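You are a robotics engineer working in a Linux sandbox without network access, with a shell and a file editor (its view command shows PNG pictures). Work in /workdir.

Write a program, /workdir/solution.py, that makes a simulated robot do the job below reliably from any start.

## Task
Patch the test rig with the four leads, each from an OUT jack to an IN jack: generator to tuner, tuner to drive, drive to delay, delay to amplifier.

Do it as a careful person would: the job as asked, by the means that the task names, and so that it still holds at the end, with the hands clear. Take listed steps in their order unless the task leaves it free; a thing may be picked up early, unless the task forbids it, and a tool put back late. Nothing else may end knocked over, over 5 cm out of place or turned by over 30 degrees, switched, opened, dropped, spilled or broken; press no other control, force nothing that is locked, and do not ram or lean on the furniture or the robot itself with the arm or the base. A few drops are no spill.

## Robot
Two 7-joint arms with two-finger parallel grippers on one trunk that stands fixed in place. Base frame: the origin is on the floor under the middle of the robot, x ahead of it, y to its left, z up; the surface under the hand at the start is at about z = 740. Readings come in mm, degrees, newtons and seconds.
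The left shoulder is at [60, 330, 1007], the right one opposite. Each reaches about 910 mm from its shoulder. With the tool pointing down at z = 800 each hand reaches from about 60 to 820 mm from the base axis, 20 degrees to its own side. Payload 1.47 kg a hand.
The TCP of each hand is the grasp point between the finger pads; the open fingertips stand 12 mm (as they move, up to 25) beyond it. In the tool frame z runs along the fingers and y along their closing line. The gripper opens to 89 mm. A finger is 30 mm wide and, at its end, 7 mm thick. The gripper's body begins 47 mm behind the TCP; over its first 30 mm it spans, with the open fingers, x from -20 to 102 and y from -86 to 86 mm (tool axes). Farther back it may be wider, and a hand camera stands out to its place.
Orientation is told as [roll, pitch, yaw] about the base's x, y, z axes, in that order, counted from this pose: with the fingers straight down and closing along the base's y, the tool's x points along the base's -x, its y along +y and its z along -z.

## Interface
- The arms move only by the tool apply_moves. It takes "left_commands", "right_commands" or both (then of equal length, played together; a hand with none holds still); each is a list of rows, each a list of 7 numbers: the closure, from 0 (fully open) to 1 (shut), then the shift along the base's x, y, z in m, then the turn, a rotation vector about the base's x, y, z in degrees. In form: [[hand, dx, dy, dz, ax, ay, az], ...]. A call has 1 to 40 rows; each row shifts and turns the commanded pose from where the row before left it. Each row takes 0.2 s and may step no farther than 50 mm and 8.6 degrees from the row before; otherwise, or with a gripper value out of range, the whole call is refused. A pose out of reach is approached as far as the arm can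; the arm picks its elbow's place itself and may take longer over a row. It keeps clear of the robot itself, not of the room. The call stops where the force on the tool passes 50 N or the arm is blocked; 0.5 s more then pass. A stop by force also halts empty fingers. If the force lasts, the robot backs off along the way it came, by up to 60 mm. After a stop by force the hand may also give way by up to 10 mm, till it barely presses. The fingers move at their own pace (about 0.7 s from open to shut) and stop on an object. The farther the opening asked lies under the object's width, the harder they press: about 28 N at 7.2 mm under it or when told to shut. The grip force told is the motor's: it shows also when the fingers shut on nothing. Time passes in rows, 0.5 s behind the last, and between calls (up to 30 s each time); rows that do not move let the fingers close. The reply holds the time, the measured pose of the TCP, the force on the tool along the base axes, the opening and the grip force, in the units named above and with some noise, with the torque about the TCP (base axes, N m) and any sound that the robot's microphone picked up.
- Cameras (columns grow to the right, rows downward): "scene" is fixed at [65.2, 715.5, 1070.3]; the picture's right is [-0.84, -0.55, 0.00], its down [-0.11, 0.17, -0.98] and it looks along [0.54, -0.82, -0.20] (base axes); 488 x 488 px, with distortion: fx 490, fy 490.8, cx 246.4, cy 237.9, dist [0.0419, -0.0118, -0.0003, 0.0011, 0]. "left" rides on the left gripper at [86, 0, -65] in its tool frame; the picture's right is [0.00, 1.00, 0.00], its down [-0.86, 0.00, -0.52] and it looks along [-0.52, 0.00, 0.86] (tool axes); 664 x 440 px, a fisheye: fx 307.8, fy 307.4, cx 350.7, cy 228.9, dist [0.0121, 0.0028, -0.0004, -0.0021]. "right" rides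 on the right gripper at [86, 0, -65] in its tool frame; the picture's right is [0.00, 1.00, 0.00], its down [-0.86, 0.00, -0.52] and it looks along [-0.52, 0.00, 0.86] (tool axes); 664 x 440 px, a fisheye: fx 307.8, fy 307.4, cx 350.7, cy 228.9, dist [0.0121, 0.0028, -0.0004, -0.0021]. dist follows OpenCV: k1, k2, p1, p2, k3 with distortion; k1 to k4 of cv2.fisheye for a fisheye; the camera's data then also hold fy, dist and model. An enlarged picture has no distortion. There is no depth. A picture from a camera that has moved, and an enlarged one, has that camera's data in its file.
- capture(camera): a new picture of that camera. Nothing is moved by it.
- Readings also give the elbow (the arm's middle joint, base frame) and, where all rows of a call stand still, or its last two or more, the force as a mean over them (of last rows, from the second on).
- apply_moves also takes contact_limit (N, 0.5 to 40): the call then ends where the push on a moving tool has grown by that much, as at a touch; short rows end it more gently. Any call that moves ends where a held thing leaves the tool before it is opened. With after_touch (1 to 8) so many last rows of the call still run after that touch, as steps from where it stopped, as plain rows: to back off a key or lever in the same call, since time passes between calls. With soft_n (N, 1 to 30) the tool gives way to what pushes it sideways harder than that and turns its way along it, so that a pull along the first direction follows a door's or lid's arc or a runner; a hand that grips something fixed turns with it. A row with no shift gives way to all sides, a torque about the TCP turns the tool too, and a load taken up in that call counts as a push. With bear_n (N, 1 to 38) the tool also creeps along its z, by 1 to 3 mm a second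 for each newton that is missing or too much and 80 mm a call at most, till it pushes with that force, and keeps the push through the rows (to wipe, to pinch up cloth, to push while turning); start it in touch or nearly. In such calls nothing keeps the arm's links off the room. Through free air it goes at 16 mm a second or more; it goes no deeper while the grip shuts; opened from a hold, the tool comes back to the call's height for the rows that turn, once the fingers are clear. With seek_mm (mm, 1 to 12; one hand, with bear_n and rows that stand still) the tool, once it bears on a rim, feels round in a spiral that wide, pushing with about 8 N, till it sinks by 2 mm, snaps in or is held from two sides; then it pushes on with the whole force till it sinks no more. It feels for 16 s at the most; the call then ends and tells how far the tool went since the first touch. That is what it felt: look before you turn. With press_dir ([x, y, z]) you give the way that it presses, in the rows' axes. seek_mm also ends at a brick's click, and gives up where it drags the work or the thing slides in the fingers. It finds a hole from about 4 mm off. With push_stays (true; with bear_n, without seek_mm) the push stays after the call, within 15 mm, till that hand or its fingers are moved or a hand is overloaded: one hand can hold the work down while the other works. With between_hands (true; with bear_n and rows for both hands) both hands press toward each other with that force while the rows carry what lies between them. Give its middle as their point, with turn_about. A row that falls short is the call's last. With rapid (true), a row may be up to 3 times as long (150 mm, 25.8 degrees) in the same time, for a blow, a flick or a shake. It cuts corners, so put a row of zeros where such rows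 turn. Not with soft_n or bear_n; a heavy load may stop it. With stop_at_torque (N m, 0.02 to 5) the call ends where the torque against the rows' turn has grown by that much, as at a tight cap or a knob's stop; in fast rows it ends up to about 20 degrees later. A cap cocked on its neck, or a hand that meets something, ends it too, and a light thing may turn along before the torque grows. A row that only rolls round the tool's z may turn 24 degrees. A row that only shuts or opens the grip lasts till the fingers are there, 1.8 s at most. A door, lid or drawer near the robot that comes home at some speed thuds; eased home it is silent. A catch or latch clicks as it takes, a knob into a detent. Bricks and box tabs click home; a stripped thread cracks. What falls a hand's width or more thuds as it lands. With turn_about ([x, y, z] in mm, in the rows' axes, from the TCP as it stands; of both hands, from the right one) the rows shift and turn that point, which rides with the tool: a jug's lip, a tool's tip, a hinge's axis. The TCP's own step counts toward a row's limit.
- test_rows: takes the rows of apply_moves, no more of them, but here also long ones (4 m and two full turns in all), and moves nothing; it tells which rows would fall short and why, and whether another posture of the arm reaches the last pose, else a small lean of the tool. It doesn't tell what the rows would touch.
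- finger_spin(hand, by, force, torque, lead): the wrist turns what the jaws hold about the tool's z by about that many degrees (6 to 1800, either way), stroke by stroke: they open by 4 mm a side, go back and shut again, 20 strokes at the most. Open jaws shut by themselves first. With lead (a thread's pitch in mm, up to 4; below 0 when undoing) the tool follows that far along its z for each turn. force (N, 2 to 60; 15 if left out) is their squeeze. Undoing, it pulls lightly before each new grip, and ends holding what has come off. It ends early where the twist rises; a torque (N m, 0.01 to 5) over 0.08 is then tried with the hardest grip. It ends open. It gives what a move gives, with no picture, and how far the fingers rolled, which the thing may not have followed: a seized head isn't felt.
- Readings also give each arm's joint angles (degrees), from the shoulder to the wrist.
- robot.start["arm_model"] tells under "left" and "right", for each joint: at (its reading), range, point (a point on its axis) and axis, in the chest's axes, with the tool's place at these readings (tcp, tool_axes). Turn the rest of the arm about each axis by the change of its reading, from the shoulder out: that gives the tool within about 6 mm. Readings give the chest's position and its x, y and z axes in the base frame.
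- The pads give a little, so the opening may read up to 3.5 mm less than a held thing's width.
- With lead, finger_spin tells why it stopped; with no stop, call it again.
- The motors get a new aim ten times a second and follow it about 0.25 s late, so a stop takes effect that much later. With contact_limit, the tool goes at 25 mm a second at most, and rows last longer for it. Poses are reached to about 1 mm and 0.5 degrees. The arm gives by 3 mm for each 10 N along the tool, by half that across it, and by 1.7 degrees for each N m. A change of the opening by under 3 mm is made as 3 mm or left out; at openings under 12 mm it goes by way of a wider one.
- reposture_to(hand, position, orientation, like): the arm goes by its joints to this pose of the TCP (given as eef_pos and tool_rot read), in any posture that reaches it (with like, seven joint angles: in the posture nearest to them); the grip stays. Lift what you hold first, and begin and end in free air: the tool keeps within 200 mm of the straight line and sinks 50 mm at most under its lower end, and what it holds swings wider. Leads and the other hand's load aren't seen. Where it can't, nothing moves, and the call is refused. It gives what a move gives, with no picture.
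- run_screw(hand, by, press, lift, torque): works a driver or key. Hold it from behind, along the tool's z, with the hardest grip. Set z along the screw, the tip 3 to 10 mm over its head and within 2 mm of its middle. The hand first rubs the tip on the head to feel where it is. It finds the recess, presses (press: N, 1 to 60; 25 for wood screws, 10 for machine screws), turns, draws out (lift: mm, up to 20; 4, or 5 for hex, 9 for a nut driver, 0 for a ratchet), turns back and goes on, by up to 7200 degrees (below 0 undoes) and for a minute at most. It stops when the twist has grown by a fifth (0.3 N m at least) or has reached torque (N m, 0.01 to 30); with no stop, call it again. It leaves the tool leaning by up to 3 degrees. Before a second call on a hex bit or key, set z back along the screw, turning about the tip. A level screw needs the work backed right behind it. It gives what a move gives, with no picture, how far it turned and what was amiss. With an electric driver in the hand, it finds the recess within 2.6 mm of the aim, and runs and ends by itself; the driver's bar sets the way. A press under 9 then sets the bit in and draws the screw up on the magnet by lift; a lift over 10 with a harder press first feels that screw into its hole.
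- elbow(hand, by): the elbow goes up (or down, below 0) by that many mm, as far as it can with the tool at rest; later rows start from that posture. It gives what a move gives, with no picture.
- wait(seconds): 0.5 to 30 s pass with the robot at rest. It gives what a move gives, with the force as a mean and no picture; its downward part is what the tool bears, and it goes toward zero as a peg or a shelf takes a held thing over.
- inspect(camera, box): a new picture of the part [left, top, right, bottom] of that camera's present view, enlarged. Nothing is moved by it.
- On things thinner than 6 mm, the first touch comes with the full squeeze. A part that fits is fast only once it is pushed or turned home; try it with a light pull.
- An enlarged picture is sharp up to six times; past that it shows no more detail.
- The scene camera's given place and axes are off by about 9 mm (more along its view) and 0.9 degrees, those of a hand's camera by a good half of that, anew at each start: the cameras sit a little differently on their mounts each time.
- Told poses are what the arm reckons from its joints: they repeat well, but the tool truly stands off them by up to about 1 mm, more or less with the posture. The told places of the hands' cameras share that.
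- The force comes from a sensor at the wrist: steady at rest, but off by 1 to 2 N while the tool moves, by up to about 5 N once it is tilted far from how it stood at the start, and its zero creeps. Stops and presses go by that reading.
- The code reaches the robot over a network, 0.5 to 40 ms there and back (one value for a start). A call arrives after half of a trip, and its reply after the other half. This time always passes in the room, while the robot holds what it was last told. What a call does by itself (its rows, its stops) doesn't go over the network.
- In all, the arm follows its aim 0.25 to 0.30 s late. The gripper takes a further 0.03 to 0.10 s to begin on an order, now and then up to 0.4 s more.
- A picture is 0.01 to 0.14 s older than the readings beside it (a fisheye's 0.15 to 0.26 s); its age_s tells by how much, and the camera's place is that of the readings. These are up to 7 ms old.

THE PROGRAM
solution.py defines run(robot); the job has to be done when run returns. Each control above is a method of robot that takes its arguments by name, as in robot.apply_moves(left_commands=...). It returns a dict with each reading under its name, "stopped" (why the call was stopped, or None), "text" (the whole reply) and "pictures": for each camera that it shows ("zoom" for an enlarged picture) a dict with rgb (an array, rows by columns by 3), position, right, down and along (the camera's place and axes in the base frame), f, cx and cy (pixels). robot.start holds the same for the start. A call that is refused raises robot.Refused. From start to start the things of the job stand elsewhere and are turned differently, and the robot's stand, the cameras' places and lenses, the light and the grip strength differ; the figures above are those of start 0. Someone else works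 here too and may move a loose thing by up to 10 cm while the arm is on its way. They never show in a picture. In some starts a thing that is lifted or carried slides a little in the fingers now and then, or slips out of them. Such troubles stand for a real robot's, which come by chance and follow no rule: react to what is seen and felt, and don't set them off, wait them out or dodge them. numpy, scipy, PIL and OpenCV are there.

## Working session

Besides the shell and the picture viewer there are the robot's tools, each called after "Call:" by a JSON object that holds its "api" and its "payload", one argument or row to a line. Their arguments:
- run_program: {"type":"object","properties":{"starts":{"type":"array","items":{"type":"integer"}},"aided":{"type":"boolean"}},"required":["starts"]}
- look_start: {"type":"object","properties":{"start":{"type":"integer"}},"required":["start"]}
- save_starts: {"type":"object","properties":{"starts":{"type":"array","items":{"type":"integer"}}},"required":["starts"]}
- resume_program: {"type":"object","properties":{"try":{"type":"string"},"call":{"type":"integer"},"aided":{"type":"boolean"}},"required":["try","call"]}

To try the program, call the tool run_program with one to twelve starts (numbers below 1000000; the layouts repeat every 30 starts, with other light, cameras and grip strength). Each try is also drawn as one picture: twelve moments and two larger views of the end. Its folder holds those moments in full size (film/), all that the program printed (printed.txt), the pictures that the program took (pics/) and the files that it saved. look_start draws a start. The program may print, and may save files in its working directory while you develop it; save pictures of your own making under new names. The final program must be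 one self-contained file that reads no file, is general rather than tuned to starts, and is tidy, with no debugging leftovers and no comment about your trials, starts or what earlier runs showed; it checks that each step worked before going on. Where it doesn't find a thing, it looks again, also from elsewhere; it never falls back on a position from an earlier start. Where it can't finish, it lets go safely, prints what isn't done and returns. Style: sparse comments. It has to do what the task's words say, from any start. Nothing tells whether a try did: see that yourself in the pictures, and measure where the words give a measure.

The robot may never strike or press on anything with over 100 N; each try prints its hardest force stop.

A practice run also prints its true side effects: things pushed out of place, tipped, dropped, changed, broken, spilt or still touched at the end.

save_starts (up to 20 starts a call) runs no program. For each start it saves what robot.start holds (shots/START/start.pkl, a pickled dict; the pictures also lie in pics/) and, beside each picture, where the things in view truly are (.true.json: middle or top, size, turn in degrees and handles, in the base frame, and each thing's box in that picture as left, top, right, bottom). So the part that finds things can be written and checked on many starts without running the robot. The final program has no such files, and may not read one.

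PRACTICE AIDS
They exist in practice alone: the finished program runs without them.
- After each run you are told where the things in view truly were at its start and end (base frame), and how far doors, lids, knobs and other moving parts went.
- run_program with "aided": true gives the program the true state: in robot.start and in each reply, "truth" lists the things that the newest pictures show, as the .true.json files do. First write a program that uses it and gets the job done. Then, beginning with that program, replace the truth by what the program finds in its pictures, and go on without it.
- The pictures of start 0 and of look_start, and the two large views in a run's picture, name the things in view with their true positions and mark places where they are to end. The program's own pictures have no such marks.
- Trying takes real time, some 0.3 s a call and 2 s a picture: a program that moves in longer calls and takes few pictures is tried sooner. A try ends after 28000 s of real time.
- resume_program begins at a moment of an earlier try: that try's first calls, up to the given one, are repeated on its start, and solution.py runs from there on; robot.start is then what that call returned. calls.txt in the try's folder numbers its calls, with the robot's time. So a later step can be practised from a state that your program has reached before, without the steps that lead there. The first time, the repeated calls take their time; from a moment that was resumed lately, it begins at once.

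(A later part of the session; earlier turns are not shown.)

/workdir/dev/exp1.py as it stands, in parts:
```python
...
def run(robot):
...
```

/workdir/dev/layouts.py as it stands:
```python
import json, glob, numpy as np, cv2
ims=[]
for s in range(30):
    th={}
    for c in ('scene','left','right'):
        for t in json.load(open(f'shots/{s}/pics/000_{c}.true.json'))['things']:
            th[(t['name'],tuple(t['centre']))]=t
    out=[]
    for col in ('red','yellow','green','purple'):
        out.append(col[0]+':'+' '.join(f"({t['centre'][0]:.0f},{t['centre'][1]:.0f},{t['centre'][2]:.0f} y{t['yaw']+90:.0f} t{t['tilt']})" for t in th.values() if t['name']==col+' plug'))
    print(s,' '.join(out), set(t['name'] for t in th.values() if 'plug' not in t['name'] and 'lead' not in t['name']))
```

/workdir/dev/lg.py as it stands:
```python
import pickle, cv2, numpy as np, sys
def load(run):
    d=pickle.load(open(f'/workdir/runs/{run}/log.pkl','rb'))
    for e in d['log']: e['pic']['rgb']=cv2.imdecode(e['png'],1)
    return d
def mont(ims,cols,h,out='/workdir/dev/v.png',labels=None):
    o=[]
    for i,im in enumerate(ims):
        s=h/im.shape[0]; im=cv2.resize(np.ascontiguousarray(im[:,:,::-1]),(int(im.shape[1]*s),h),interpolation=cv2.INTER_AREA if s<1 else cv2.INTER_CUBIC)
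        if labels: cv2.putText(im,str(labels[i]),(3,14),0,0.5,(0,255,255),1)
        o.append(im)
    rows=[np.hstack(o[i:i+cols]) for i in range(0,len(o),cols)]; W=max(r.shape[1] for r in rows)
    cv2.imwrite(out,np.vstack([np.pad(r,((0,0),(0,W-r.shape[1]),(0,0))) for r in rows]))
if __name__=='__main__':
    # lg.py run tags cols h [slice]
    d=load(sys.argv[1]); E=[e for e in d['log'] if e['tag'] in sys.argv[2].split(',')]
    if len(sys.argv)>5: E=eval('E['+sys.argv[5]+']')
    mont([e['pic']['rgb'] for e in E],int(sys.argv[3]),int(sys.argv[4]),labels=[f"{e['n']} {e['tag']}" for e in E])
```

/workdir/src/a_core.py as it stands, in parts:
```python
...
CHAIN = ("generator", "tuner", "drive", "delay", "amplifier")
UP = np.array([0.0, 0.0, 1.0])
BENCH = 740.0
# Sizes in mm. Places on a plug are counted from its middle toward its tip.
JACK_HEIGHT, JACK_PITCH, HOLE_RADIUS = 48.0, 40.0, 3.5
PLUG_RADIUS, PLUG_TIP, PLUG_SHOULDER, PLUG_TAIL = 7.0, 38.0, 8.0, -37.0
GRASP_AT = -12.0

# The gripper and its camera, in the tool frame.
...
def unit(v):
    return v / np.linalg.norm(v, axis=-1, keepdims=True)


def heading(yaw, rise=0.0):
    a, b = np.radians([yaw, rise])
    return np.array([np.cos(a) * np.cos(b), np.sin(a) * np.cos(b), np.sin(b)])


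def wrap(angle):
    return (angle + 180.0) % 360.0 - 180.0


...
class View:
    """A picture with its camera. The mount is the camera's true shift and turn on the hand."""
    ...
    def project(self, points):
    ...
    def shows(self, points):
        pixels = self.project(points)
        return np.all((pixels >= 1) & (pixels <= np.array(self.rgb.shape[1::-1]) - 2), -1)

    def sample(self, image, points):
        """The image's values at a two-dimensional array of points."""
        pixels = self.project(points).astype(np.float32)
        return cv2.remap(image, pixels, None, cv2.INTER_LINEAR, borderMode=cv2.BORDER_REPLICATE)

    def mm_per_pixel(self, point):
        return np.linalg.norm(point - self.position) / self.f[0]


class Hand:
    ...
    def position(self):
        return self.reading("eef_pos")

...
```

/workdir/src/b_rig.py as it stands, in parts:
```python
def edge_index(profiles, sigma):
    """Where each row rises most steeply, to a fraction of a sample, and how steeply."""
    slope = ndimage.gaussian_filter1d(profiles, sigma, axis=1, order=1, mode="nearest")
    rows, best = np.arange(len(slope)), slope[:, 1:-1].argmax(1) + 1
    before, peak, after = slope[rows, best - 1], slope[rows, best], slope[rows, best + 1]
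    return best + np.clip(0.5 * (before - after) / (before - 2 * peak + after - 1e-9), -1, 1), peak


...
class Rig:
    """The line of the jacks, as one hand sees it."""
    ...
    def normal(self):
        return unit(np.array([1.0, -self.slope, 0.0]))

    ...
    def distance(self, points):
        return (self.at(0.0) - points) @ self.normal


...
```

View /workdir/dev/v.png

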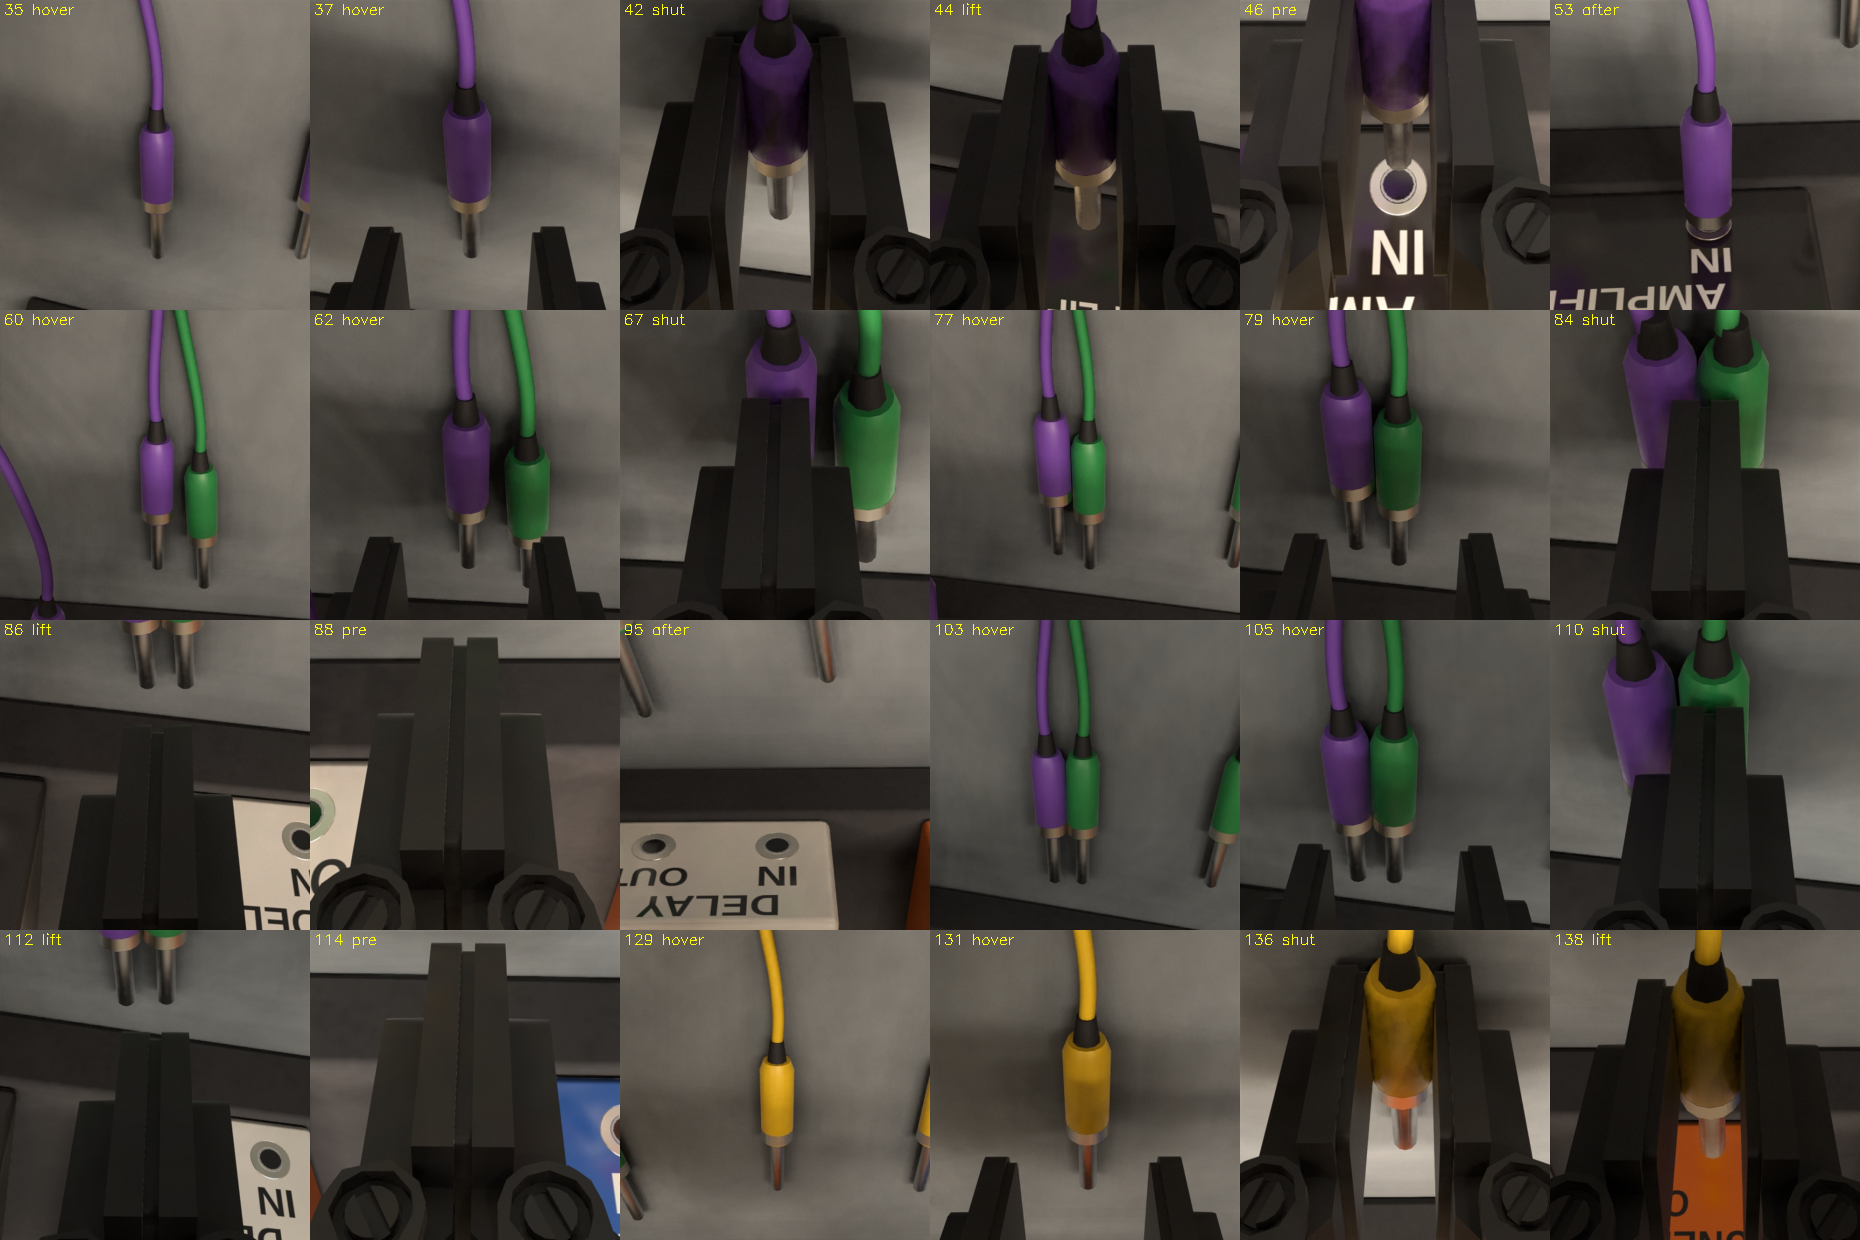

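```bash
cd /workdir
cat > dev/col.py <<'E'
import pickle, json, numpy as np, cv2, sys
exec(open('/workdir/src/a_core.py').read())
np.set_printoptions(precision=2,suppress=True,linewidth=200)
from collections import defaultdict
S=defaultdict(list)
def hs(c):
    h=cv2.cvtColor(np.float32([[c]])/255,cv2.COLOR_RGB2HSV)[0,0]; return [wrap(h[0]),h[1],h[2]]
W=[]
for s in range(30):
    st=pickle.load(open(f'/workdir/shots/{s}/start.pkl','rb'))
    for cam in('left','right'):
        v=View(st['pictures'][cam]); T=json.load(open(f'/workdir/shots/{s}/pics/000_{cam}.true.json'))['things']
        xs,ys=np.meshgrid(np.arange(420,680,2.),np.arange(-250,250,2.)); g=np.stack([xs,ys,xs*0+740],-1)
        px=v.sample(v.rgb.astype(np.float32),g)[v.shows(g)]; px=px[px.sum(1)>90]
        w=np.median(px/px.mean(1,keepdims=True),0); W.append([*w,np.median(px.mean(1))])
        for t in T:
            if 'plug' in t['name'] or 'brace' in t['name']:
                c=np.array(t['centre'],float)
                if 'plug' in t['name']: c=c-12*heading(t['yaw']+90)
                u,vv=v.project(c).astype(int)
                if not(10<u<654 and 10<vv<430): continue
                p=v.rgb[vv-9:vv+10,u-9:u+10].reshape(-1,3).astype(np.float32); q=p/w
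                sat=q.max(1)-q.min(1); k=np.argsort(-sat)[:20]
                if sat[k].mean()<25: continue
                S[t['name']].append(hs(np.median(p[k],0))+hs(np.median(q[k],0)))
print(np.percentile(W,[0,5,50,95,100],axis=0))
for k,v in S.items(): print(k,len(v)); print(np.percentile(v,[2,10,50,90,98],axis=0).T[[0,1,3,4,5]])
E
python3 dev/col.py; python3 dev/layouts.py | cut -c1-250 | head -30
```

```text
[[  0.92   1.     0.91  98.75]
 [  0.95   1.     0.93 102.39]
 [  1.     1.02   0.98 123.  ]
 [  1.06   1.03   1.04 145.57]
 [  1.07   1.04   1.06 159.62]]
red plug 120
[[1.89 2.75 4.1  5.07 5.75]
 [0.64 0.68 0.74 0.77 0.78]
 [2.39 2.84 3.31 3.73 4.31]
 [0.63 0.67 0.73 0.75 0.76]
 [0.66 0.68 0.79 0.92 0.98]]
yellow plug 120
[[44.15 45.52 47.3  51.28 53.53]
 [ 0.65  0.69  0.76  0.8   0.82]
 [44.37 45.15 46.47 48.52 53.32]
 [ 0.62  0.7   0.76  0.8   0.81]
 [ 0.79  0.85  0.94  1.01  1.04]]
green plug 120
[[127.42 128.85 133.05 137.59 139.82]
 [  0.54   0.56   0.59   0.62   0.63]
 [133.04 133.53 134.42 135.36 135.82]
 [  0.55   0.56   0.59   0.6    0.61]
 [  0.49   0.53   0.59   0.7    0.74]]
purple plug 120
[[-96.67 -93.34 -87.43 -79.71 -76.62]
 [  0.41   0.45   0.51   0.54   0.55]
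 [-90.04 -89.51 -88.23 -87.19 -86.57]
 [  0.44   0.48   0.53   0.55   0.55]
 [  0.53   0.57   0.67   0.77   0.84]]
cedar brace 158
[[20.23 20.59 22.17 23.48 24.65]
 [ 0.52  0.54  0.61  0.67  0.68]
 [18.94 19.84 20.75 21.76 22.55]
 [ 0.54  0.55  0.61  0.65  0.66]
 [ 0.49  0.55  0.66  0.81  0.94]]
finger brace 15
[[20.94 26.63 36.84 40.15 41.45]
 [ 0.38  0.42  0.48  0.53  0.57]
 [19.52 25.08 35.4  37.29 37.98]
 [ 0.41  0.45  0.47  0.52  0.55]
 [ 0.55  0.59  0.76  0.95  0.99]]
0 r:(640,202,747 y-28 t90) (607,140,747 y-28 t90) y:(604,74,747 y0 t90) (604,4,747 y0 t90) g:(625,-75,747 y10 t90) (637,-144,747 y11 t90) p:(583,-203,747 y20 t90) (608,-268,747 y20 t90) {'cedar brace'}
1 r:(613,273,747 y-23 t90) (585,209,747 y-23 t90) y:(557,56,747 y23 t90) (584,-8,747 y23 t90) g:(643,-89,747 y1 t90) (645,-159,747 y1 t90) p:(555,-201,747 y13 t90) (570,-269,747 y13 t90) {'cedar brace'}
2 r:(604,108,747 y6 t90) (612,39,747 y6 t90) y:(616,-43,747 y12 t90) (630,-111,747 y12 t90) g:(598,-165,747 y0 t90) (598,-235,747 y0 t90) p:(506,-277,747 y33 t90) (543,-335,747 y33 t90) {'cedar brace', 'finger brace'}
3 r:(640,284,747 y-11 t90) (626,215,747 y-11 t90) y:(601,174,747 y3 t90) (605,104,747 y3 t90) g:(603,34,747 y12 t90) (618,-34,747 y12 t90) p:(523,-55,748 y-8 t89) (513,-125,747 y-8 t90) {'cedar brace'}
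4 r:(566,227,747 y-23 t90) (539,163,747 y-23 t90) y:(639,80,747 y-33 t90) (600,21,747 y-33 t90) g:(607,-73,747 y-17 t90) (586,-140,747 y-17 t90) p:(635,-236,747 y-20 t90) (610,-302,747 y-20 t90) {'cedar brace'}
5 r:(615,245,747 y-17 t90) (594,178,747 y-17 t90) y:(539,60,747 y37 t90) (602,7,747 y35 t90) g:(624,-103,747 y-22 t90) (570,-132,747 y-16 t90) p:(625,-235,747 y-3 t90) (622,-305,747 y-3 t90) {'cedar brace'}
6 r:(586,247,747 y-7 t90) (577,177,747 y-7 t90) y:(603,114,747 y5 t90) (609,45,747 y5 t90) g:(565,-30,747 y8 t90) (575,-100,747 y8 t90) p:(640,-257,747 y-11 t90) (628,-325,747 y-11 t90) {'cedar brace', 'finger brace'}
7 r:(633,340,747 y-33 t90) (595,281,747 y-33 t90) y:(586,165,747 y19 t90) (609,99,747 y18 t90) g:(638,33,747 y0 t90) (638,-37,747 y0 t90) p:(558,-114,747 y21 t90) (583,-179,747 y21 t90) {'cedar brace', 'finger brace'}
8 r:(559,343,747 y28 t90) (592,281,747 y28 t90) y:(580,178,747 y-6 t90) (572,108,747 y-6 t90) g:(595,1,747 y21 t90) (620,-63,747 y20 t90) p:(572,-156,747 y9 t90) (577,-202,747 y14 t90) set()
9 r:(608,199,747 y-7 t90) (599,130,747 y-7 t90) y:(576,42,747 y-1 t90) (570,-27,747 y-2 t89) g:(599,-73,747 y-16 t90) (580,-140,747 y-15 t90) p:(577,-242,747 y35 t90) (617,-299,747 y35 t90) {'cedar brace'}
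10 r:(566,262,747 y24 t90) (595,198,747 y24 t90) y:(596,127,747 y10 t90) (608,59,747 y10 t90) g:(602,-41,747 y-14 t90) (585,-109,747 y-14 t90) p:(559,-166,747 y20 t90) (583,-231,747 y20 t90) {'cedar brace', 'finger brace'}
11 r:(566,243,747 y7 t90) (575,173,747 y7 t90) y:(636,50,747 y-10 t90) (624,-19,747 y-10 t90) g:(602,-87,747 y5 t90) (608,-156,747 y5 t90) p:(624,-248,747 y5 t90) (629,-317,747 y5 t90) {'cedar brace'}
12 r:(511,129,747 y-3 t90) (507,60,747 y-3 t90) y:(638,128,747 y-7 t90) (630,58,747 y-7 t90) g:(642,-42,747 y-2 t90) (639,-112,747 y-2 t90) p:(569,-211,747 y-34 t90) (530,-269,747 y-34 t90) {'cedar brace'}
13 r:(565,248,747 y20 t90) (589,183,747 y20 t90) y:(587,54,747 y0 t90) (587,-16,747 y0 t90) g:(574,-56,747 y11 t90) (588,-124,747 y11 t90) p:(621,-235,747 y-2 t90) (618,-305,747 y-2 t90) {'cedar brace', 'finger brace'}
14 r:(596,216,747 y11 t90) (606,145,747 y11 t90) y:(629,66,747 y-14 t90) (610,-1,747 y-16 t90) g:(587,-58,747 y-9 t90) (576,-127,747 y-9 t90) p:(600,-181,747 y-6 t90) (593,-251,747 y-6 t90) {'cedar brace'}
15 r:(588,119,747 y6 t90) (594,49,747 y13 t90) y:(626,-15,747 y-8 t90) (623,-82,747 y-6 t90) g:(596,-173,747 y-15 t90) (578,-241,747 y-15 t90) p:(537,-315,747 y32 t90) (574,-374,747 y32 t90) {'cedar brace', 'finger brace'}
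16 r:(615,265,747 y10 t90) (627,196,747 y11 t90) y:(600,139,747 y-7 t90) (587,75,747 y-12 t90) g:(587,3,747 y-13 t90) (572,-66,747 y-13 t90) p:(598,-126,747 y28 t90) (631,-187,747 y28 t90) {'cedar brace'}
17 r:(624,201,747 y-13 t90) (608,133,747 y-13 t90) y:(612,61,747 y-11 t90) (598,-8,747 y-11 t90) g:(610,-74,747 y4 t90) (615,-144,747 y3 t90) p:(608,-179,747 y-1 t90) (606,-249,747 y-1 t90) {'cedar brace'}
18 r:(627,242,747 y-3 t90) (623,172,747 y-3 t90) y:(600,131,747 y6 t90) (608,61,747 y6 t90) g:(644,-23,747 y-2 t90) (642,-93,747 y-2 t90) p:(631,-214,747 y-1 t90) (630,-284,747 y-1 t90) {'cedar brace'}
19 r:(607,326,747 y16 t90) (626,258,747 y16 t90) y:(594,114,747 y11 t90) (607,45,747 y10 t90) g:(590,-18,747 y-13 t90) (568,-78,747 y-18 t90) p:(612,-138,747 y-19 t90) (590,-204,747 y-19 t90) {'cedar brace', 'finger brace'}
20 r:(612,233,747 y24 t90) (641,170,747 y25 t90) y:(591,85,747 y10 t90) (578,8,747 y10 t87) g:(609,-85,747 y-24 t90) (577,-146,747 y-29 t90) p:(642,-236,747 y-35 t90) (601,-293,747 y-35 t90) {'cedar brace'}
21 r:(618,102,747 y16 t90) (638,35,747 y16 t90) y:(595,-44,747 y-7 t90) (587,-113,747 y-6 t90) g:(617,-197,747 y-5 t90) (612,-266,747 y-5 t90) p:(593,-318,747 y3 t90) (597,-388,747 y3 t90) {'cedar brace', 'finger brace'}
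22 r:(643,292,747 y-22 t90) (617,227,747 y-22 t90) y:(616,134,747 y-6 t90) (608,64,747 y-6 t90) g:(597,-68,747 y-24 t90) (569,-133,747 y-24 t90) p:(633,-182,747 y2 t90) (636,-252,747 y2 t90) {'cedar brace'}
23 r:(532,316,747 y2 t90) (535,246,747 y2 t90) y:(580,166,747 y12 t90) (591,96,747 y17 t90) g:(604,28,747 y-8 t90) (605,-35,747 y-5 t90) p:(619,-86,747 y8 t90) (629,-156,747 y8 t90) {'cedar brace'}
24 r:(600,272,747 y5 t90) (598,205,747 y0 t89) y:(639,153,747 y-17 t90) (615,87,747 y-20 t90) g:(599,-63,747 y13 t90) (614,-132,747 y13 t90) p:(614,-221,747 y-13 t90) (598,-289,747 y-13 t90) {'cedar brace'}
25 r:(603,323,747 y25 t90) (635,260,747 y20 t90) y:(592,130,747 y-25 t90) (562,66,747 y-28 t90) g:(633,-12,747 y-35 t90) (593,-70,747 y-35 t90) p:(631,-205,747 y-6 t90) (624,-274,747 y-6 t90) {'cedar brace', 'finger brace'}
26 r:(633,293,747 y-8 t90) (624,223,747 y-8 t90) y:(641,71,747 y-35 t90) (601,13,747 y-35 t90) g:(594,-66,747 y7 t90) (603,-136,747 y7 t90) p:(615,-192,747 y0 t90) (615,-262,747 y0 t90) {'cedar brace'}
27 r:(553,250,747 y28 t90) (586,189,747 y28 t90) y:(582,107,747 y19 t90) (605,41,747 y19 t90) g:(634,-106,747 y-3 t90) (630,-174,747 y-4 t90) p:(591,-236,747 y-25 t90) (569,-303,747 y-21 t90) {'cedar brace'}
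28 r:(605,202,747 y-20 t90) (581,137,747 y-20 t90) y:(629,63,747 y-21 t90) (604,-2,747 y-21 t90) g:(599,-83,747 y35 t90) (640,-140,747 y35 t90) p:(568,-233,747 y-3 t89) (566,-302,747 y-3 t90) {'cedar brace'}
29 r:(554,215,747 y9 t90) (565,146,747 y9 t90) y:(568,70,747 y22 t90) (590,4,747 y22 t88) g:(607,-50,747 y-11 t90) (592,-118,747 y-12 t90) p:(612,-182,747 y11 t90) (625,-251,747 y11 t90) {'cedar brace', 'finger brace'}
```

```bash
cd /workdir && cat > dev/prof.py <<'E'
import sys; sys.path.insert(0,'/workdir/dev')
import lg
exec(open('/workdir/src/a_core.py').read())
np.set_printoptions(precision=2,suppress=True,linewidth=200)
ims=[]
for run in('011_start0','011_start5'):
    d=lg.load(run)
    for e in d['log']:
        if e['tag'] not in('hover','after'): continue
        v=View(e['pic'],d['mount'][e['hand']])
        P=[t for t in e['truth'] if t['name'].endswith('plug')]
        t=min(P,key=lambda t:np.linalg.norm(v.project(np.array(t['centre'])-10*heading(t['yaw']+90))-332))
        c=np.array(t['centre']); dd=heading(t['yaw']+90); o=v.position-c; u=unit(o-o@dd*dd); w=np.cross(dd,u)
        el=np.degrees(np.arccos(-unit(o)@dd))
        if np.linalg.norm(v.project(c)-332)>200: continue
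        ss,tt=np.meshgrid(np.arange(-50,45,.1),np.arange(-10,10,.1))
        im=v.sample(v.rgb,c+ss[...,None]*dd+tt[...,None]*w)
        im=np.ascontiguousarray(im)
        for s in range(-50,45,5): cv2.line(im,(int((s+50)*10),0),(int((s+50)*10),8 if s else 25),(255,255,255),1)
        cv2.putText(im,f"{e['n']} el{el:.0f} D{np.linalg.norm(o):.0f}",(3,190),0,.5,(255,255,0),1)
        ims.append(im)
lg.mont([ims[i] for i in (0,1,2,3,10,11,13,14,16,17)],2,200)
E
python3 dev/prof.py
```

```text
(no output)
```

View /workdir/dev/v.png

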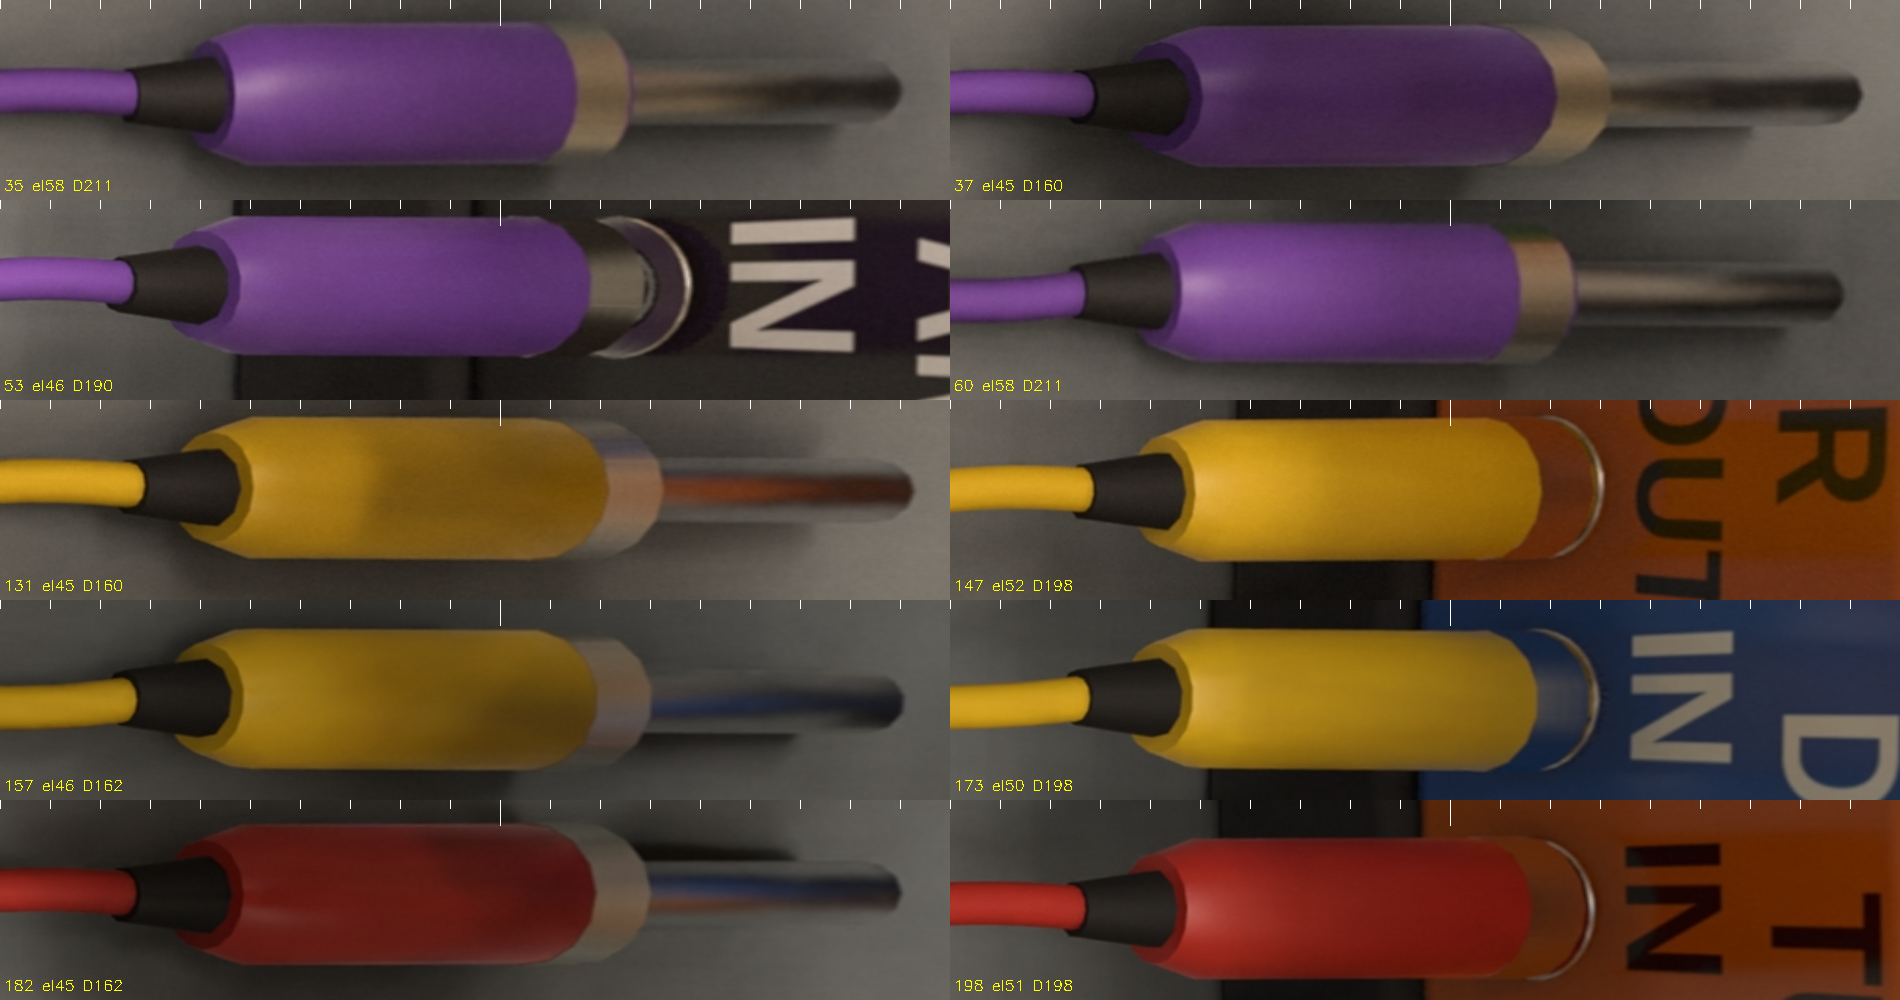

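```bash
cd /workdir && cat > src/c_plugs.py <<'E'
@dataclass(eq=False)
class Plug:
    colour: str
    centre: np.ndarray
    direction: np.ndarray

    @property
    def yaw(self):
        return np.degrees(np.arctan2(self.direction[1], self.direction[0]))

    @property
    def across(self):
        return unit(np.cross(UP, self.direction))

    def at(self, along, across=0.0):
        return self.centre + np.multiply.outer(along, self.direction) + np.multiply.outer(across, self.across)

    def moved(self, x):
        """Shifted along, across and up by x[:3] and turned to the side and up by x[3:], about the grasp."""
        up = np.cross(self.direction, self.across)
        grasp = self.at(GRASP_AT + x[0], x[1]) + x[2] * up
        direction = unit(self.direction + np.tan(np.radians(x[3])) * self.across + np.tan(np.radians(x[4])) * up)
        return Plug(self.colour, grasp - GRASP_AT * direction, direction)

    def outline(self, eye):
        """The barrel's sides, front rim and rear rim as strokes, running clockwise as the eye sees them."""
        side = unit(np.cross(eye - self.centre, self.direction))
        top = np.cross(self.direction, side)
        along, arc = np.linspace(-24, 1, 14), np.radians(np.linspace(-65, 65, 14))[:, None]
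        rim = np.cos(arc) * top - np.sin(arc) * side
        return np.array([self.at(along) + PLUG_RADIUS * side, self.at(BARREL_FRONT) + PLUG_RADIUS * rim,
                         self.at(along[::-1]) - PLUG_RADIUS * side, self.at(BARREL_REAR) + CONE_RADIUS * rim[::-1]])


def tint(rgb, colour=None):
    """How strongly each pixel shows a lead's colour, or any colour, from 0 to 1."""
    hue, saturation, value = cv2.split(cv2.cvtColor(rgb.astype(np.float32), cv2.COLOR_RGB2HSV))
    strength = np.clip((saturation * value / (value + 8) - 0.17) / 0.26, 0, 1)
    if colour is None:
        return strength
    middle, spread = HUES[colour]
    return strength * np.clip(2.5 - 2 * np.abs(wrap(hue - middle)) / spread, 0, 1)


def fit_plug(views, guess, spread, reach=4.0):
    """Fits the barrel's outline to its colour's edges. Spread is how far each of the five
    freedoms of Plug.moved may be off. Gives the plug and the share of each stroke that fits."""
    images = [tint(cv2.GaussianBlur(view.rgb, (0, 0), 1.0), guess.colour) for view in views]
    x = np.zeros(5)
    for search in (reach, reach / 2, 1.5, 1.0):
        steps, edges = np.arange(-search, search + 0.01, 0.1), []
        for view, image in zip(views, images):
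            mm = view.mm_per_pixel(guess.centre)
            pixels = view.project(guess.moved(x).outline(view.position))
            normals = unit(np.gradient(pixels, axis=1)[..., ::-1] * [1, -1]).reshape(-1, 2) / mm
            lines = pixels.reshape(-1, 1, 2) + normals[:, None] * steps[:, None]
            index, slope = edge_index(-cv2.remap(image, lines.astype(np.float32), None, cv2.INTER_LINEAR), 2)
            edges.append((view, lines[:, 0] + 0.1 * index[:, None] * normals, normals * mm * mm, slope > 0.025))

        def misses(x):
            return np.concatenate([
                np.where(clear, ((view.project(guess.moved(x).outline(view.position)).reshape(-1, 2) - found) * normals).sum(1), 9)
                for view, found, normals, clear in edges])

        scale = 0.15 * search
        x = least_squares(lambda x: np.r_[np.sign(misses(x)) * np.sqrt(np.log1p((misses(x) / scale) ** 2)), x / spread],
                          x, diff_step=1e-3, x_scale=spread, max_nfev=15).x
    return guess.moved(x), (np.abs(misses(x)) < 0.5).reshape(len(views), 4, -1).mean(2)


class Bench:
    """One picture laid flat on the bench at the height of a lying plug, a millimetre to a cell."""

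    def __init__(self, view, rig):
        self.view, self.rig = view, rig
        self.origin = np.array([230.0, view.position[1] - 400, BENCH + PLUG_RADIUS])
        cells = self.origin + np.dstack([*np.indices((480, 800)), np.zeros((480, 800))])
        self.seen = view.shows(cells) & (rig.distance(cells) > BOARD_DEPTH)
        self.rgb = view.sample(cv2.GaussianBlur(view.rgb, (0, 0), 0.3 / view.mm_per_pixel(cells[240, 400]) + 0.01), cells)
        self.tints = {colour: tint(self.rgb, colour) * self.seen for colour in HUES}

    def read(self, image, points):
        cells = np.moveaxis((np.asarray(points) - self.origin)[..., :2], -1, 0)
        return ndimage.map_coordinates(image, cells, order=1, output=np.float32)

    def plugs(self, colour):
        """The loose plugs of a colour with their scores, best first."""
        own = self.tints[colour]
        value = self.rgb.max(2).astype(np.float32)
        dark = np.clip(2.2 - 3 * value / (cv2.medianBlur(self.rgb.max(2), 41) + 1.0), 0, 1)
        cells = 2 * np.argwhere(cv2.blur(own, (11, 11))[::2, ::2] > 0.55)
        if not len(cells):
            return []
        middles = self.origin + np.c_[cells, np.zeros(len(cells))]
        parts = [(own, 1.0, range(-23, 2, 4), (-5, -2, 2, 5)), (own, -0.4, range(-23, 2, 6), (-10, 10)),
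                 (own, -0.3, (7, 12, 17), (-3, 0, 3)), (own, -0.2, (-35, -33), (-4, 0, 4)),
                 (own, 0.25, (-42, -45, -48), (0,)), (dark, 0.25, (-35, -33), (-1, 1)), (dark, -0.15, (5, 7), (-4, 0, 4))]
        yaws = np.arange(-180, 180, 5.0)
        scores = np.zeros((len(yaws), len(middles)))
        for row, yaw in zip(scores, yaws):
            model = Plug(colour, -GRASP_AT * heading(yaw), heading(yaw))
            for image, weight, along, across in parts:
                spots = model.at(*np.reshape(np.meshgrid(along, across), (2, -1)))
                row += weight * self.read(image, middles[:, None] + spots).mean(1)
        found = []
        while scores.max() > 0.65 and len(found) < 4:
            k, i = np.unravel_index(scores.argmax(), scores.shape)
            plug = Plug(colour, middles[i] - GRASP_AT * heading(yaws[k]), heading(yaws[k]))
            found.append((plug, scores[k, i]))
            offsets = middles - middles[i]
            scores[:, (np.abs(offsets @ plug.direction) < 26) & (np.abs(offsets @ plug.across) < 11)] = 0
        return found


E
python3 - <<'E'
import re
s=open('/workdir/src/a_core.py').read()
s=s.replace("""JACK_HEIGHT, JACK_PITCH, HOLE_RADIUS = 48.0, 40.0, 3.5
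PLUG_RADIUS, PLUG_TIP, PLUG_SHOULDER, PLUG_TAIL = 7.0, 38.0, 8.0, -37.0
GRASP_AT = -12.0
""","""JACK_HEIGHT, JACK_PITCH, HOLE_RADIUS, BOARD_DEPTH = 48.0, 40.0, 3.5, 15.0
PLUG_RADIUS, CONE_RADIUS = 7.0, 3.8
PLUG_TIP, PLUG_SHOULDER, BARREL_FRONT, GRASP_AT, BARREL_REAR, PLUG_TAIL = 38.0, 8.0, 3.0, -12.0, -30.0, -38.0
""").replace('''UP = np.array''','''HUES = {"red": (2.0, 11.0), "yellow": (50.0, 12.0), "green": (134.0, 30.0), "purple": (272.0, 28.0)}
UP = np.array''',1)
open('/workdir/src/a_core.py','w').write(s)
E
cat > dev/ld.py <<'E'
import sys,time,pickle; sys.path.insert(0,'/workdir/dev')
import lg,glob
for f in sorted(glob.glob('/workdir/src/[a-e]_*.py')): exec(compile(open(f).read(),f,'exec'))
np.set_printoptions(precision=1,suppress=True,linewidth=200)
def tplugs(truth,col=None):
    return [Plug(t['name'].split()[0],np.array(t['centre']),heading(t['yaw']+90,90-t['tilt'])) for t in truth if t['name'].endswith('plug') and (col is None or t['name'].startswith(col))]
def diff(p,t):
    o=p.centre-t.centre; return np.array([o@t.direction,o@t.across,o[2],wrap(p.yaw-t.yaw),np.degrees(np.arcsin(p.direction[2])-np.arcsin(t.direction[2]))])
E
cat > dev/t5.py <<'E'
exec(open('/workdir/dev/ld.py').read())
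for run in('011_start0','011_start5','011_start12'):
    d=lg.load(run)
    for e in [e for e in d['log'] if e['tag']=='top'][::2][:5]:
        v=View(e['pic'],d['mount'][e['hand']]); t0=time.time(); b=Bench(v,Rig(*d['rig'][e['hand']])); out=[]
        for c in HUES:
            T=tplugs(e['truth'],c)
            for p,s in b.plugs(c):
                t=min(T,key=lambda t:np.linalg.norm(t.centre-p.centre)) if T else None
                df=diff(p,t) if t else np.zeros(5)+99
                out.append(f"{c[0]}{p.centre[1]-v.position[1]:.0f}:{s:.2f}"+('' if np.abs(df[:2]).max()<4 and abs(df[3])<8 else str(df[[0,1,3]])))
        print(run,e['n'],f'{time.time()-t0:.1f}s',*out)
E
python3 dev/t5.py
```

```text
011_start0 30 0.9s r261:1.26 r320:1.21 r353:1.03[ -67.6   -2.5 -177. ] r292:1.02[-68.5  -1.9 178. ] y126:1.46 y196:1.36 y127:1.00[-68.    1.5 175. ] y191:0.95[ -68.    -4.6 -175. ] g-22:1.42 g46:1.40 p-82:1.36 p-146:1.35
011_start0 55 0.8s r195:1.30 r255:1.26 r285:1.07[ -68.4   -5.3 -177. ] r226:0.98[-68.5  -2.  178. ] y60:1.45 y131:1.44 y61:0.95[-68.    1.4 175. ] y127:0.90[ -68.    -2.7 -175. ] g-20:1.43 g-88:1.38 p-111:1.31
011_start0 72 0.9s r165:1.39 r225:1.25 r252:1.00[ -68.3   -6.3 -172. ] r197:0.96[-67.6   1.7 173. ] y28:1.47 y98:1.46 y95:0.93[ -68.    -2.7 -175. ] y31:0.89[-68.    3.4 175. ] g-120:1.42 g-52:1.42 p-136:1.30
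011_start0 98 1.1s r27:1.42 r90:1.36[0.5 1.8 8. ] r58:0.88[-67.2  -0.1 178. ] r116:0.87[ -67.1   -4.4 -172. ] y-40:1.44 y-110:1.44 y-107:0.98[-68.    2.5 175. ] y-43:0.93[ -68.    -3.6 -175. ] g-190:1.40 g-254:1.37 p-271:1.12[-1.3 -5.3 -8. ]
011_start0 124 1.0s r111:1.38 r173:1.30 r198:0.96[ -66.9   -4.8 -172. ] r143:0.95[-67.9   2.4 173. ] y-26:1.45 y44:1.44 y-25:0.87[-68.    2.1 175. ] y41:0.86[ -66.   -2. -175.] g-106:1.44 g-168:1.39 p-184:1.30
011_start5 30 0.7s r296:1.27[-4.9 -0.2 -3. ] r362:1.27 r382:1.02[ -71.8   -0.6 -173. ] r378:1.02[-5.7 15.3 17. ] y180:1.47 y127:1.44 y136:0.93[ -67.5   -0.7 -172. ] y88:0.89[-68.3   4.3 175. ] g16:1.47 g-13:1.46 p-185:1.46 p-117:1.44
011_start5 55 0.7s r235:1.37[-3.8  4.2  2. ] r298:1.29 r316:1.01[ -71.5   -1.6 -173. ] r254:0.96[-71.5   3.7 177. ] y61:1.48 y113:1.47 y24:0.91[-67.7   5.1 175. ] y72:0.85[ -66.9    0.1 -172. ] g-48:1.46 g-77:1.44 p-176:1.34
011_start12 30 0.8s r186:1.45 r259:1.21[-1.3  4.1  8. ] r190:0.96[-68.9   0.6 173. ] r260:0.72[ -93.1    0.2 -177. ] y183:1.25 y251:1.18 y256:1.05[ -69.7   -6.4 -173. ] y195:0.99[-68.5   2.9 172. ] g84:1.46 g14:1.42 p-87:1.35 p-145:1.33
011_start12 55 1.1s r120:1.47 r190:1.38 r126:0.91[-69.    1.9 173. ] r194:0.70[ -89.1   -0.2 -177. ] y119:1.37 y189:1.24 y193:0.96[ -70.   -4. -178.] y131:0.95[-68.6   4.2 172. ] g-53:1.46 g18:1.41 p-125:1.30
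```

```bash
cd /workdir && python3 - <<'E'
s=open('/workdir/src/a_core.py').read()
s=s.replace('''HUES = {"red": (2.0, 11.0), "yellow": (50.0, 12.0), "green": (134.0, 30.0), "purple": (272.0, 28.0)}''','''# Each lead's hue, how far that may be off, and its saturation.
COLOURS = {"red": (2, 11, 0.74), "yellow": (50, 12, 0.76), "green": (134, 30, 0.59), "purple": (272, 28, 0.5)}''')
open('/workdir/src/a_core.py','w').write(s)
s=open('/workdir/src/c_plugs.py').read()
s=s.replace('''    strength = np.clip((saturation * value / (value + 8) - 0.17) / 0.26, 0, 1)
    if colour is None:
        return strength
    middle, spread = HUES[colour]
    return strength * np.clip(2.5 - 2 * np.abs(wrap(hue - middle)) / spread, 0, 1)
''','''    middle, spread, full = COLOURS.get(colour, (0, 999, 0.65))
    strength = np.clip(2 * saturation / full * value / (value + 6) - 0.65, 0, 1)
    return strength * np.clip(2.5 - 2 * np.abs(wrap(hue - middle)) / spread, 0, 1)
''').replace('HUES','COLOURS').replace("range(-23, 2, 4), (-5, -2, 2, 5))","range(-23, 2, 4), (-5, -4, 4, 5))").replace("> 0.55)","> 0.6)")
open('/workdir/src/c_plugs.py','w').write(s)
E
sed -i 's/HUES/COLOURS/' dev/t5.py; python3 dev/t5.py
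cat > dev/t6.py <<'E'
exec(open('/workdir/dev/ld.py').read())
rng=np.random.default_rng(0); ims=[]
for run in('011_start0','011_start5','011_start12'):
    d=lg.load(run)
    for e in d['log']:
        if e['tag'] not in sys.argv[1].split(','): continue
        v=View(e['pic'],d['mount'][e['hand']]); T=tplugs(e['truth'])
        if not T: continue
        t=min(T,key=lambda t:np.linalg.norm(v.project(t.at(-12))-332)+(0 if e['tag'] in('hover','shut') or t.centre[2]>760 else 999))
        if e['tag']!='hover' and e['tag']!='after' and e['read'][e['hand']+'_grip_width']<10: continue
        if np.linalg.norm(v.project(t.at(-12))-332)>350: continue
        sp=np.array([5,5,.5,8,1.]) if e['tag']=='hover' else np.array([3,.5,2,3,5.])
        t0=time.time(); p,q=fit_plug([v],t.moved(rng.normal(size=5)*sp*.4),sp)
        print(run[4:],e['n'],e['tag'],t.colour,diff(p,t),'tip',p.at(38)-t.at(38),q[0],f'{time.time()-t0:.1f}s')
        im=v.rgb.copy()
        for u in v.project(p.outline(v.position)).reshape(-1,2): cv2.circle(im,tuple(u.astype(int)),2,(0,255,255),-1)
        cv2.circle(im,tuple(v.project(p.at(38)).astype(int)),4,(255,255,0),-1)
        ims+=[im[:,130:-130],np.dstack([(255*tint(cv2.GaussianBlur(v.rgb,(0,0),1),t.colour)).astype(np.uint8)]*3)[:,130:-130]]
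lg.mont(ims[:30],10,310)
E
python3 dev/t6.py hover | head -20;  python3 dev/t6.py lift,pre
```

```text
011_start0 30 0.9s r263:1.30 r323:1.21 r350:0.86[ -68.3   -6.2 -172. ] r293:0.77[-66.7   0.1 173. ] y126:1.47 y197:1.41 g-22:1.36 g46:1.33 p-82:1.43 p-146:1.42
011_start0 55 0.8s r197:1.35 r257:1.28 r285:0.80[ -68.4   -5.3 -177. ] y131:1.46 y60:1.45 g-20:1.36 g-88:1.33 p-111:1.37
011_start0 72 0.7s r165:1.43 r225:1.31 y28:1.47 y98:1.46 g-120:1.38 g-52:1.36 p-136:1.35
011_start0 98 0.7s r24:1.41 r87:1.39 y-110:1.47 y-40:1.45 g-190:1.34 g-254:1.31 p-270:1.15[-1.2 -4.3 -3. ]
011_start0 124 0.7s r111:1.41 r173:1.38 r199:0.67[ -67.6   -4.  -167. ] y-26:1.46 y44:1.44 g-106:1.39 g-168:1.32 p-184:1.38
011_start5 30 0.7s r299:1.27 r365:1.20[-4.2  2.1  2. ] y180:1.48 y127:1.47 g16:1.47 g-13:1.44 p-185:1.46 p-117:1.45
011_start5 55 0.7s r235:1.39[-3.8  4.2  2. ] r301:1.24[-4.5  3.   2. ] y113:1.46 y61:1.45 g-48:1.45 g-77:1.42 p-176:1.34
011_start12 30 0.8s r186:1.45 r256:1.31 y185:1.32 y256:1.27 g84:1.42 g14:1.34 p-87:1.41 p-145:1.40
011_start12 55 0.7s r119:1.42 r190:1.41 y119:1.43 y189:1.33 g-53:1.42 g18:1.35 p-125:1.34
start0 35 hover purple [ 0.7  0.7 -1.9  0.3 -3.2] tip [ 0.3  1.1 -4. ] [1. 1. 1. 1.] 0.2s
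start0 37 hover purple [ 1.2  0.5 -1.7  0.3 -2.2] tip [ 0.8  1.  -3.2] [1.  0.9 1.  1. ] 0.2s
start0 60 hover purple [ 0.6  0.8 -2.3 -0.3 -3.1] tip [ 0.5  0.6 -4.4] [1. 1. 1. 1.] 0.2s
start0 62 hover purple [ 1.2  0.6 -1.4 -0.2 -2.2] tip [ 1.1  0.6 -2.9] [1. 1. 1. 1.] 0.2s
start0 77 hover green [ 0.6  0.8 -1.9 -0.4 -2.9] tip [ 0.5  0.6 -3.8] [1.  1.  0.6 1. ] 0.2s
start0 79 hover green [ 1.4  1.2 -1.9 -0.3 -1.8] tip [ 1.2  1.2 -3.1] [1.  0.9 0.7 1. ] 0.2s
start0 103 hover green [ 1.8 -1.7 -1.5  0.3 -2. ] tip [ 2.  -1.1 -2.9] [1. 1. 1. 1.] 0.2s
start0 105 hover green [ 0.8 -1.2 -0.9 -0.2 -2.2] tip [ 1.  -1.1 -2.4] [1.  0.9 0.9 1. ] 0.2s
start0 129 hover yellow [ 0.9  0.6 -0.7 -0.4 -2.2] tip [ 0.8  0.4 -2.2] [1. 1. 1. 1.] 0.2s
start0 131 hover yellow [ 0.   1.1 -0.5 -0.5 -2.5] tip [-0.   0.7 -2.1] [1.  0.9 0.9 1. ] 0.2s
start0 155 hover yellow [-0.6 -0.2 -0.3  0.  -1.6] tip [-0.4 -0.4 -1.3] [1. 1. 1. 1.] 0.2s
start0 157 hover yellow [-0.5  0.1 -0.4 -0.2 -1.8] tip [-0.5 -0.3 -1.7] [1.  1.  0.9 1. ] 0.2s
start0 180 hover red [-0.2 -1.2 -0.2 -0.  -2.7] tip [-0.7 -0.9 -2. ] [1. 1. 1. 1.] 0.2s
start0 182 hover red [-0.7  0.7 -0.4  0.3 -2.1] tip [-0.3  1.1 -1.7] [1. 1. 1. 1.] 0.2s
start0 205 hover red [-0.2  0.  -0.6  0.1 -1.7] tip [-0.2 -0.  -1.7] [1. 1. 1. 1.] 0.2s
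start0 207 hover red [-0.1  0.  -0.3  0.1 -1.5] tip [-0.1  0.  -1.3] [1.  1.  0.9 1. ] 0.2s
start5 35 hover purple [ 0.8  3.  -0.9  0.6 -2.4] tip [ 0.9  3.4 -2.5] [1. 1. 1. 1.] 0.2s
start5 37 hover purple [ 1.5  2.4 -0.6  0.6 -1.8] tip [ 1.6  2.7 -1.8] [1. 1. 1. 1.] 0.1s
start5 60 hover purple [-0.   2.2 -1.3  0.8 -1.8] tip [ 1.8  2.  -2.5] [0.9 0.9 0.7 1. ] 0.2s
start5 62 hover purple [ 0.3  1.8 -0.6  0.5 -1.1] tip [ 1.6  1.4 -1.3] [0.9 0.4 0.9 1. ] 0.2s
start0 44 lift purple [  1.3  -0.2  -7.1  -1.  -11.6] tip [  0.8  -0.6 -14.7] [0.9 0.2 0.6 1. ] 0.3s
start0 46 pre purple [ 6.  -0.1 -6.5 -0.7 -7.2] tip [  5.5  -0.5 -11.2] [0.9 0.4 0.9 0.4] 0.3s
start0 138 lift yellow [ -0.2  -0.8  -6.7  -4.  -14.9] tip [ -1.3  -3.4 -16.5] [0.9 0.2 0.6 1. ] 0.3s
start0 140 pre yellow [ 3.6  0.4 -2.3 -1.3  2.5] tip [ 3.6 -0.5 -0.6] [0.5 0.1 0.4 0. ] 0.3s
start0 164 lift yellow [ 5.6 -2.3 -2.4 -4.2  2.1] tip [ 7.2 -1.9 -1.1] [0.9 0.4 0.9 1. ] 0.3s
start0 166 pre yellow [ 1.7 -0.8 -2.5 -1.1 -6.2] tip [ 1.7 -1.4 -6.6] [0.9 0.3 0.6 0.5] 0.3s
start0 189 lift red [-2.7  0.2  1.   0.  -2.5] tip [-2.3  1.5 -0.7] [0.8 0.7 0.4 1. ] 0.3s
start0 191 pre red [-2.   0.   0.4  1.  -5.5] tip [-2.2  0.7 -3.2] [0.9 0.9 0.4 0.4] 0.3s
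start0 214 lift red [-2.9 -0.8  1.3 -0.4 -2.5] tip [-1.8 -2.5 -0.4] [0.7 0.9 0.6 1. ] 0.3s
start0 216 pre red [-1.7 -0.1  0.   0.8 -5.7] tip [-1.9  0.4 -3.7] [0.9 0.9 0.6 0.5] 0.3s
start5 44 lift purple [ 3.4  1.1 -2.9 -1.  -3. ] tip [ 3.3  0.3 -4.9] [1.  0.4 0.6 1. ] 0.3s
start5 46 pre purple [10.2  1.1 -3.6  0.8 -3.7] tip [10.1  1.6 -6.1] [0.9 0.9 0.8 0.5] 0.3s
start12 44 lift purple [ 4.8 -1.2 -1.8 -0.8  2.1] tip [ 3.  -4.1 -0.4] [0.9 0.1 0.6 1. ] 0.2s
start12 46 pre purple [ 2.6 -0.3 -3.6  1.9 -7.5] tip [ 2.2  1.  -8.6] [0.6 0.2 0.9 0.4] 0.3s
```

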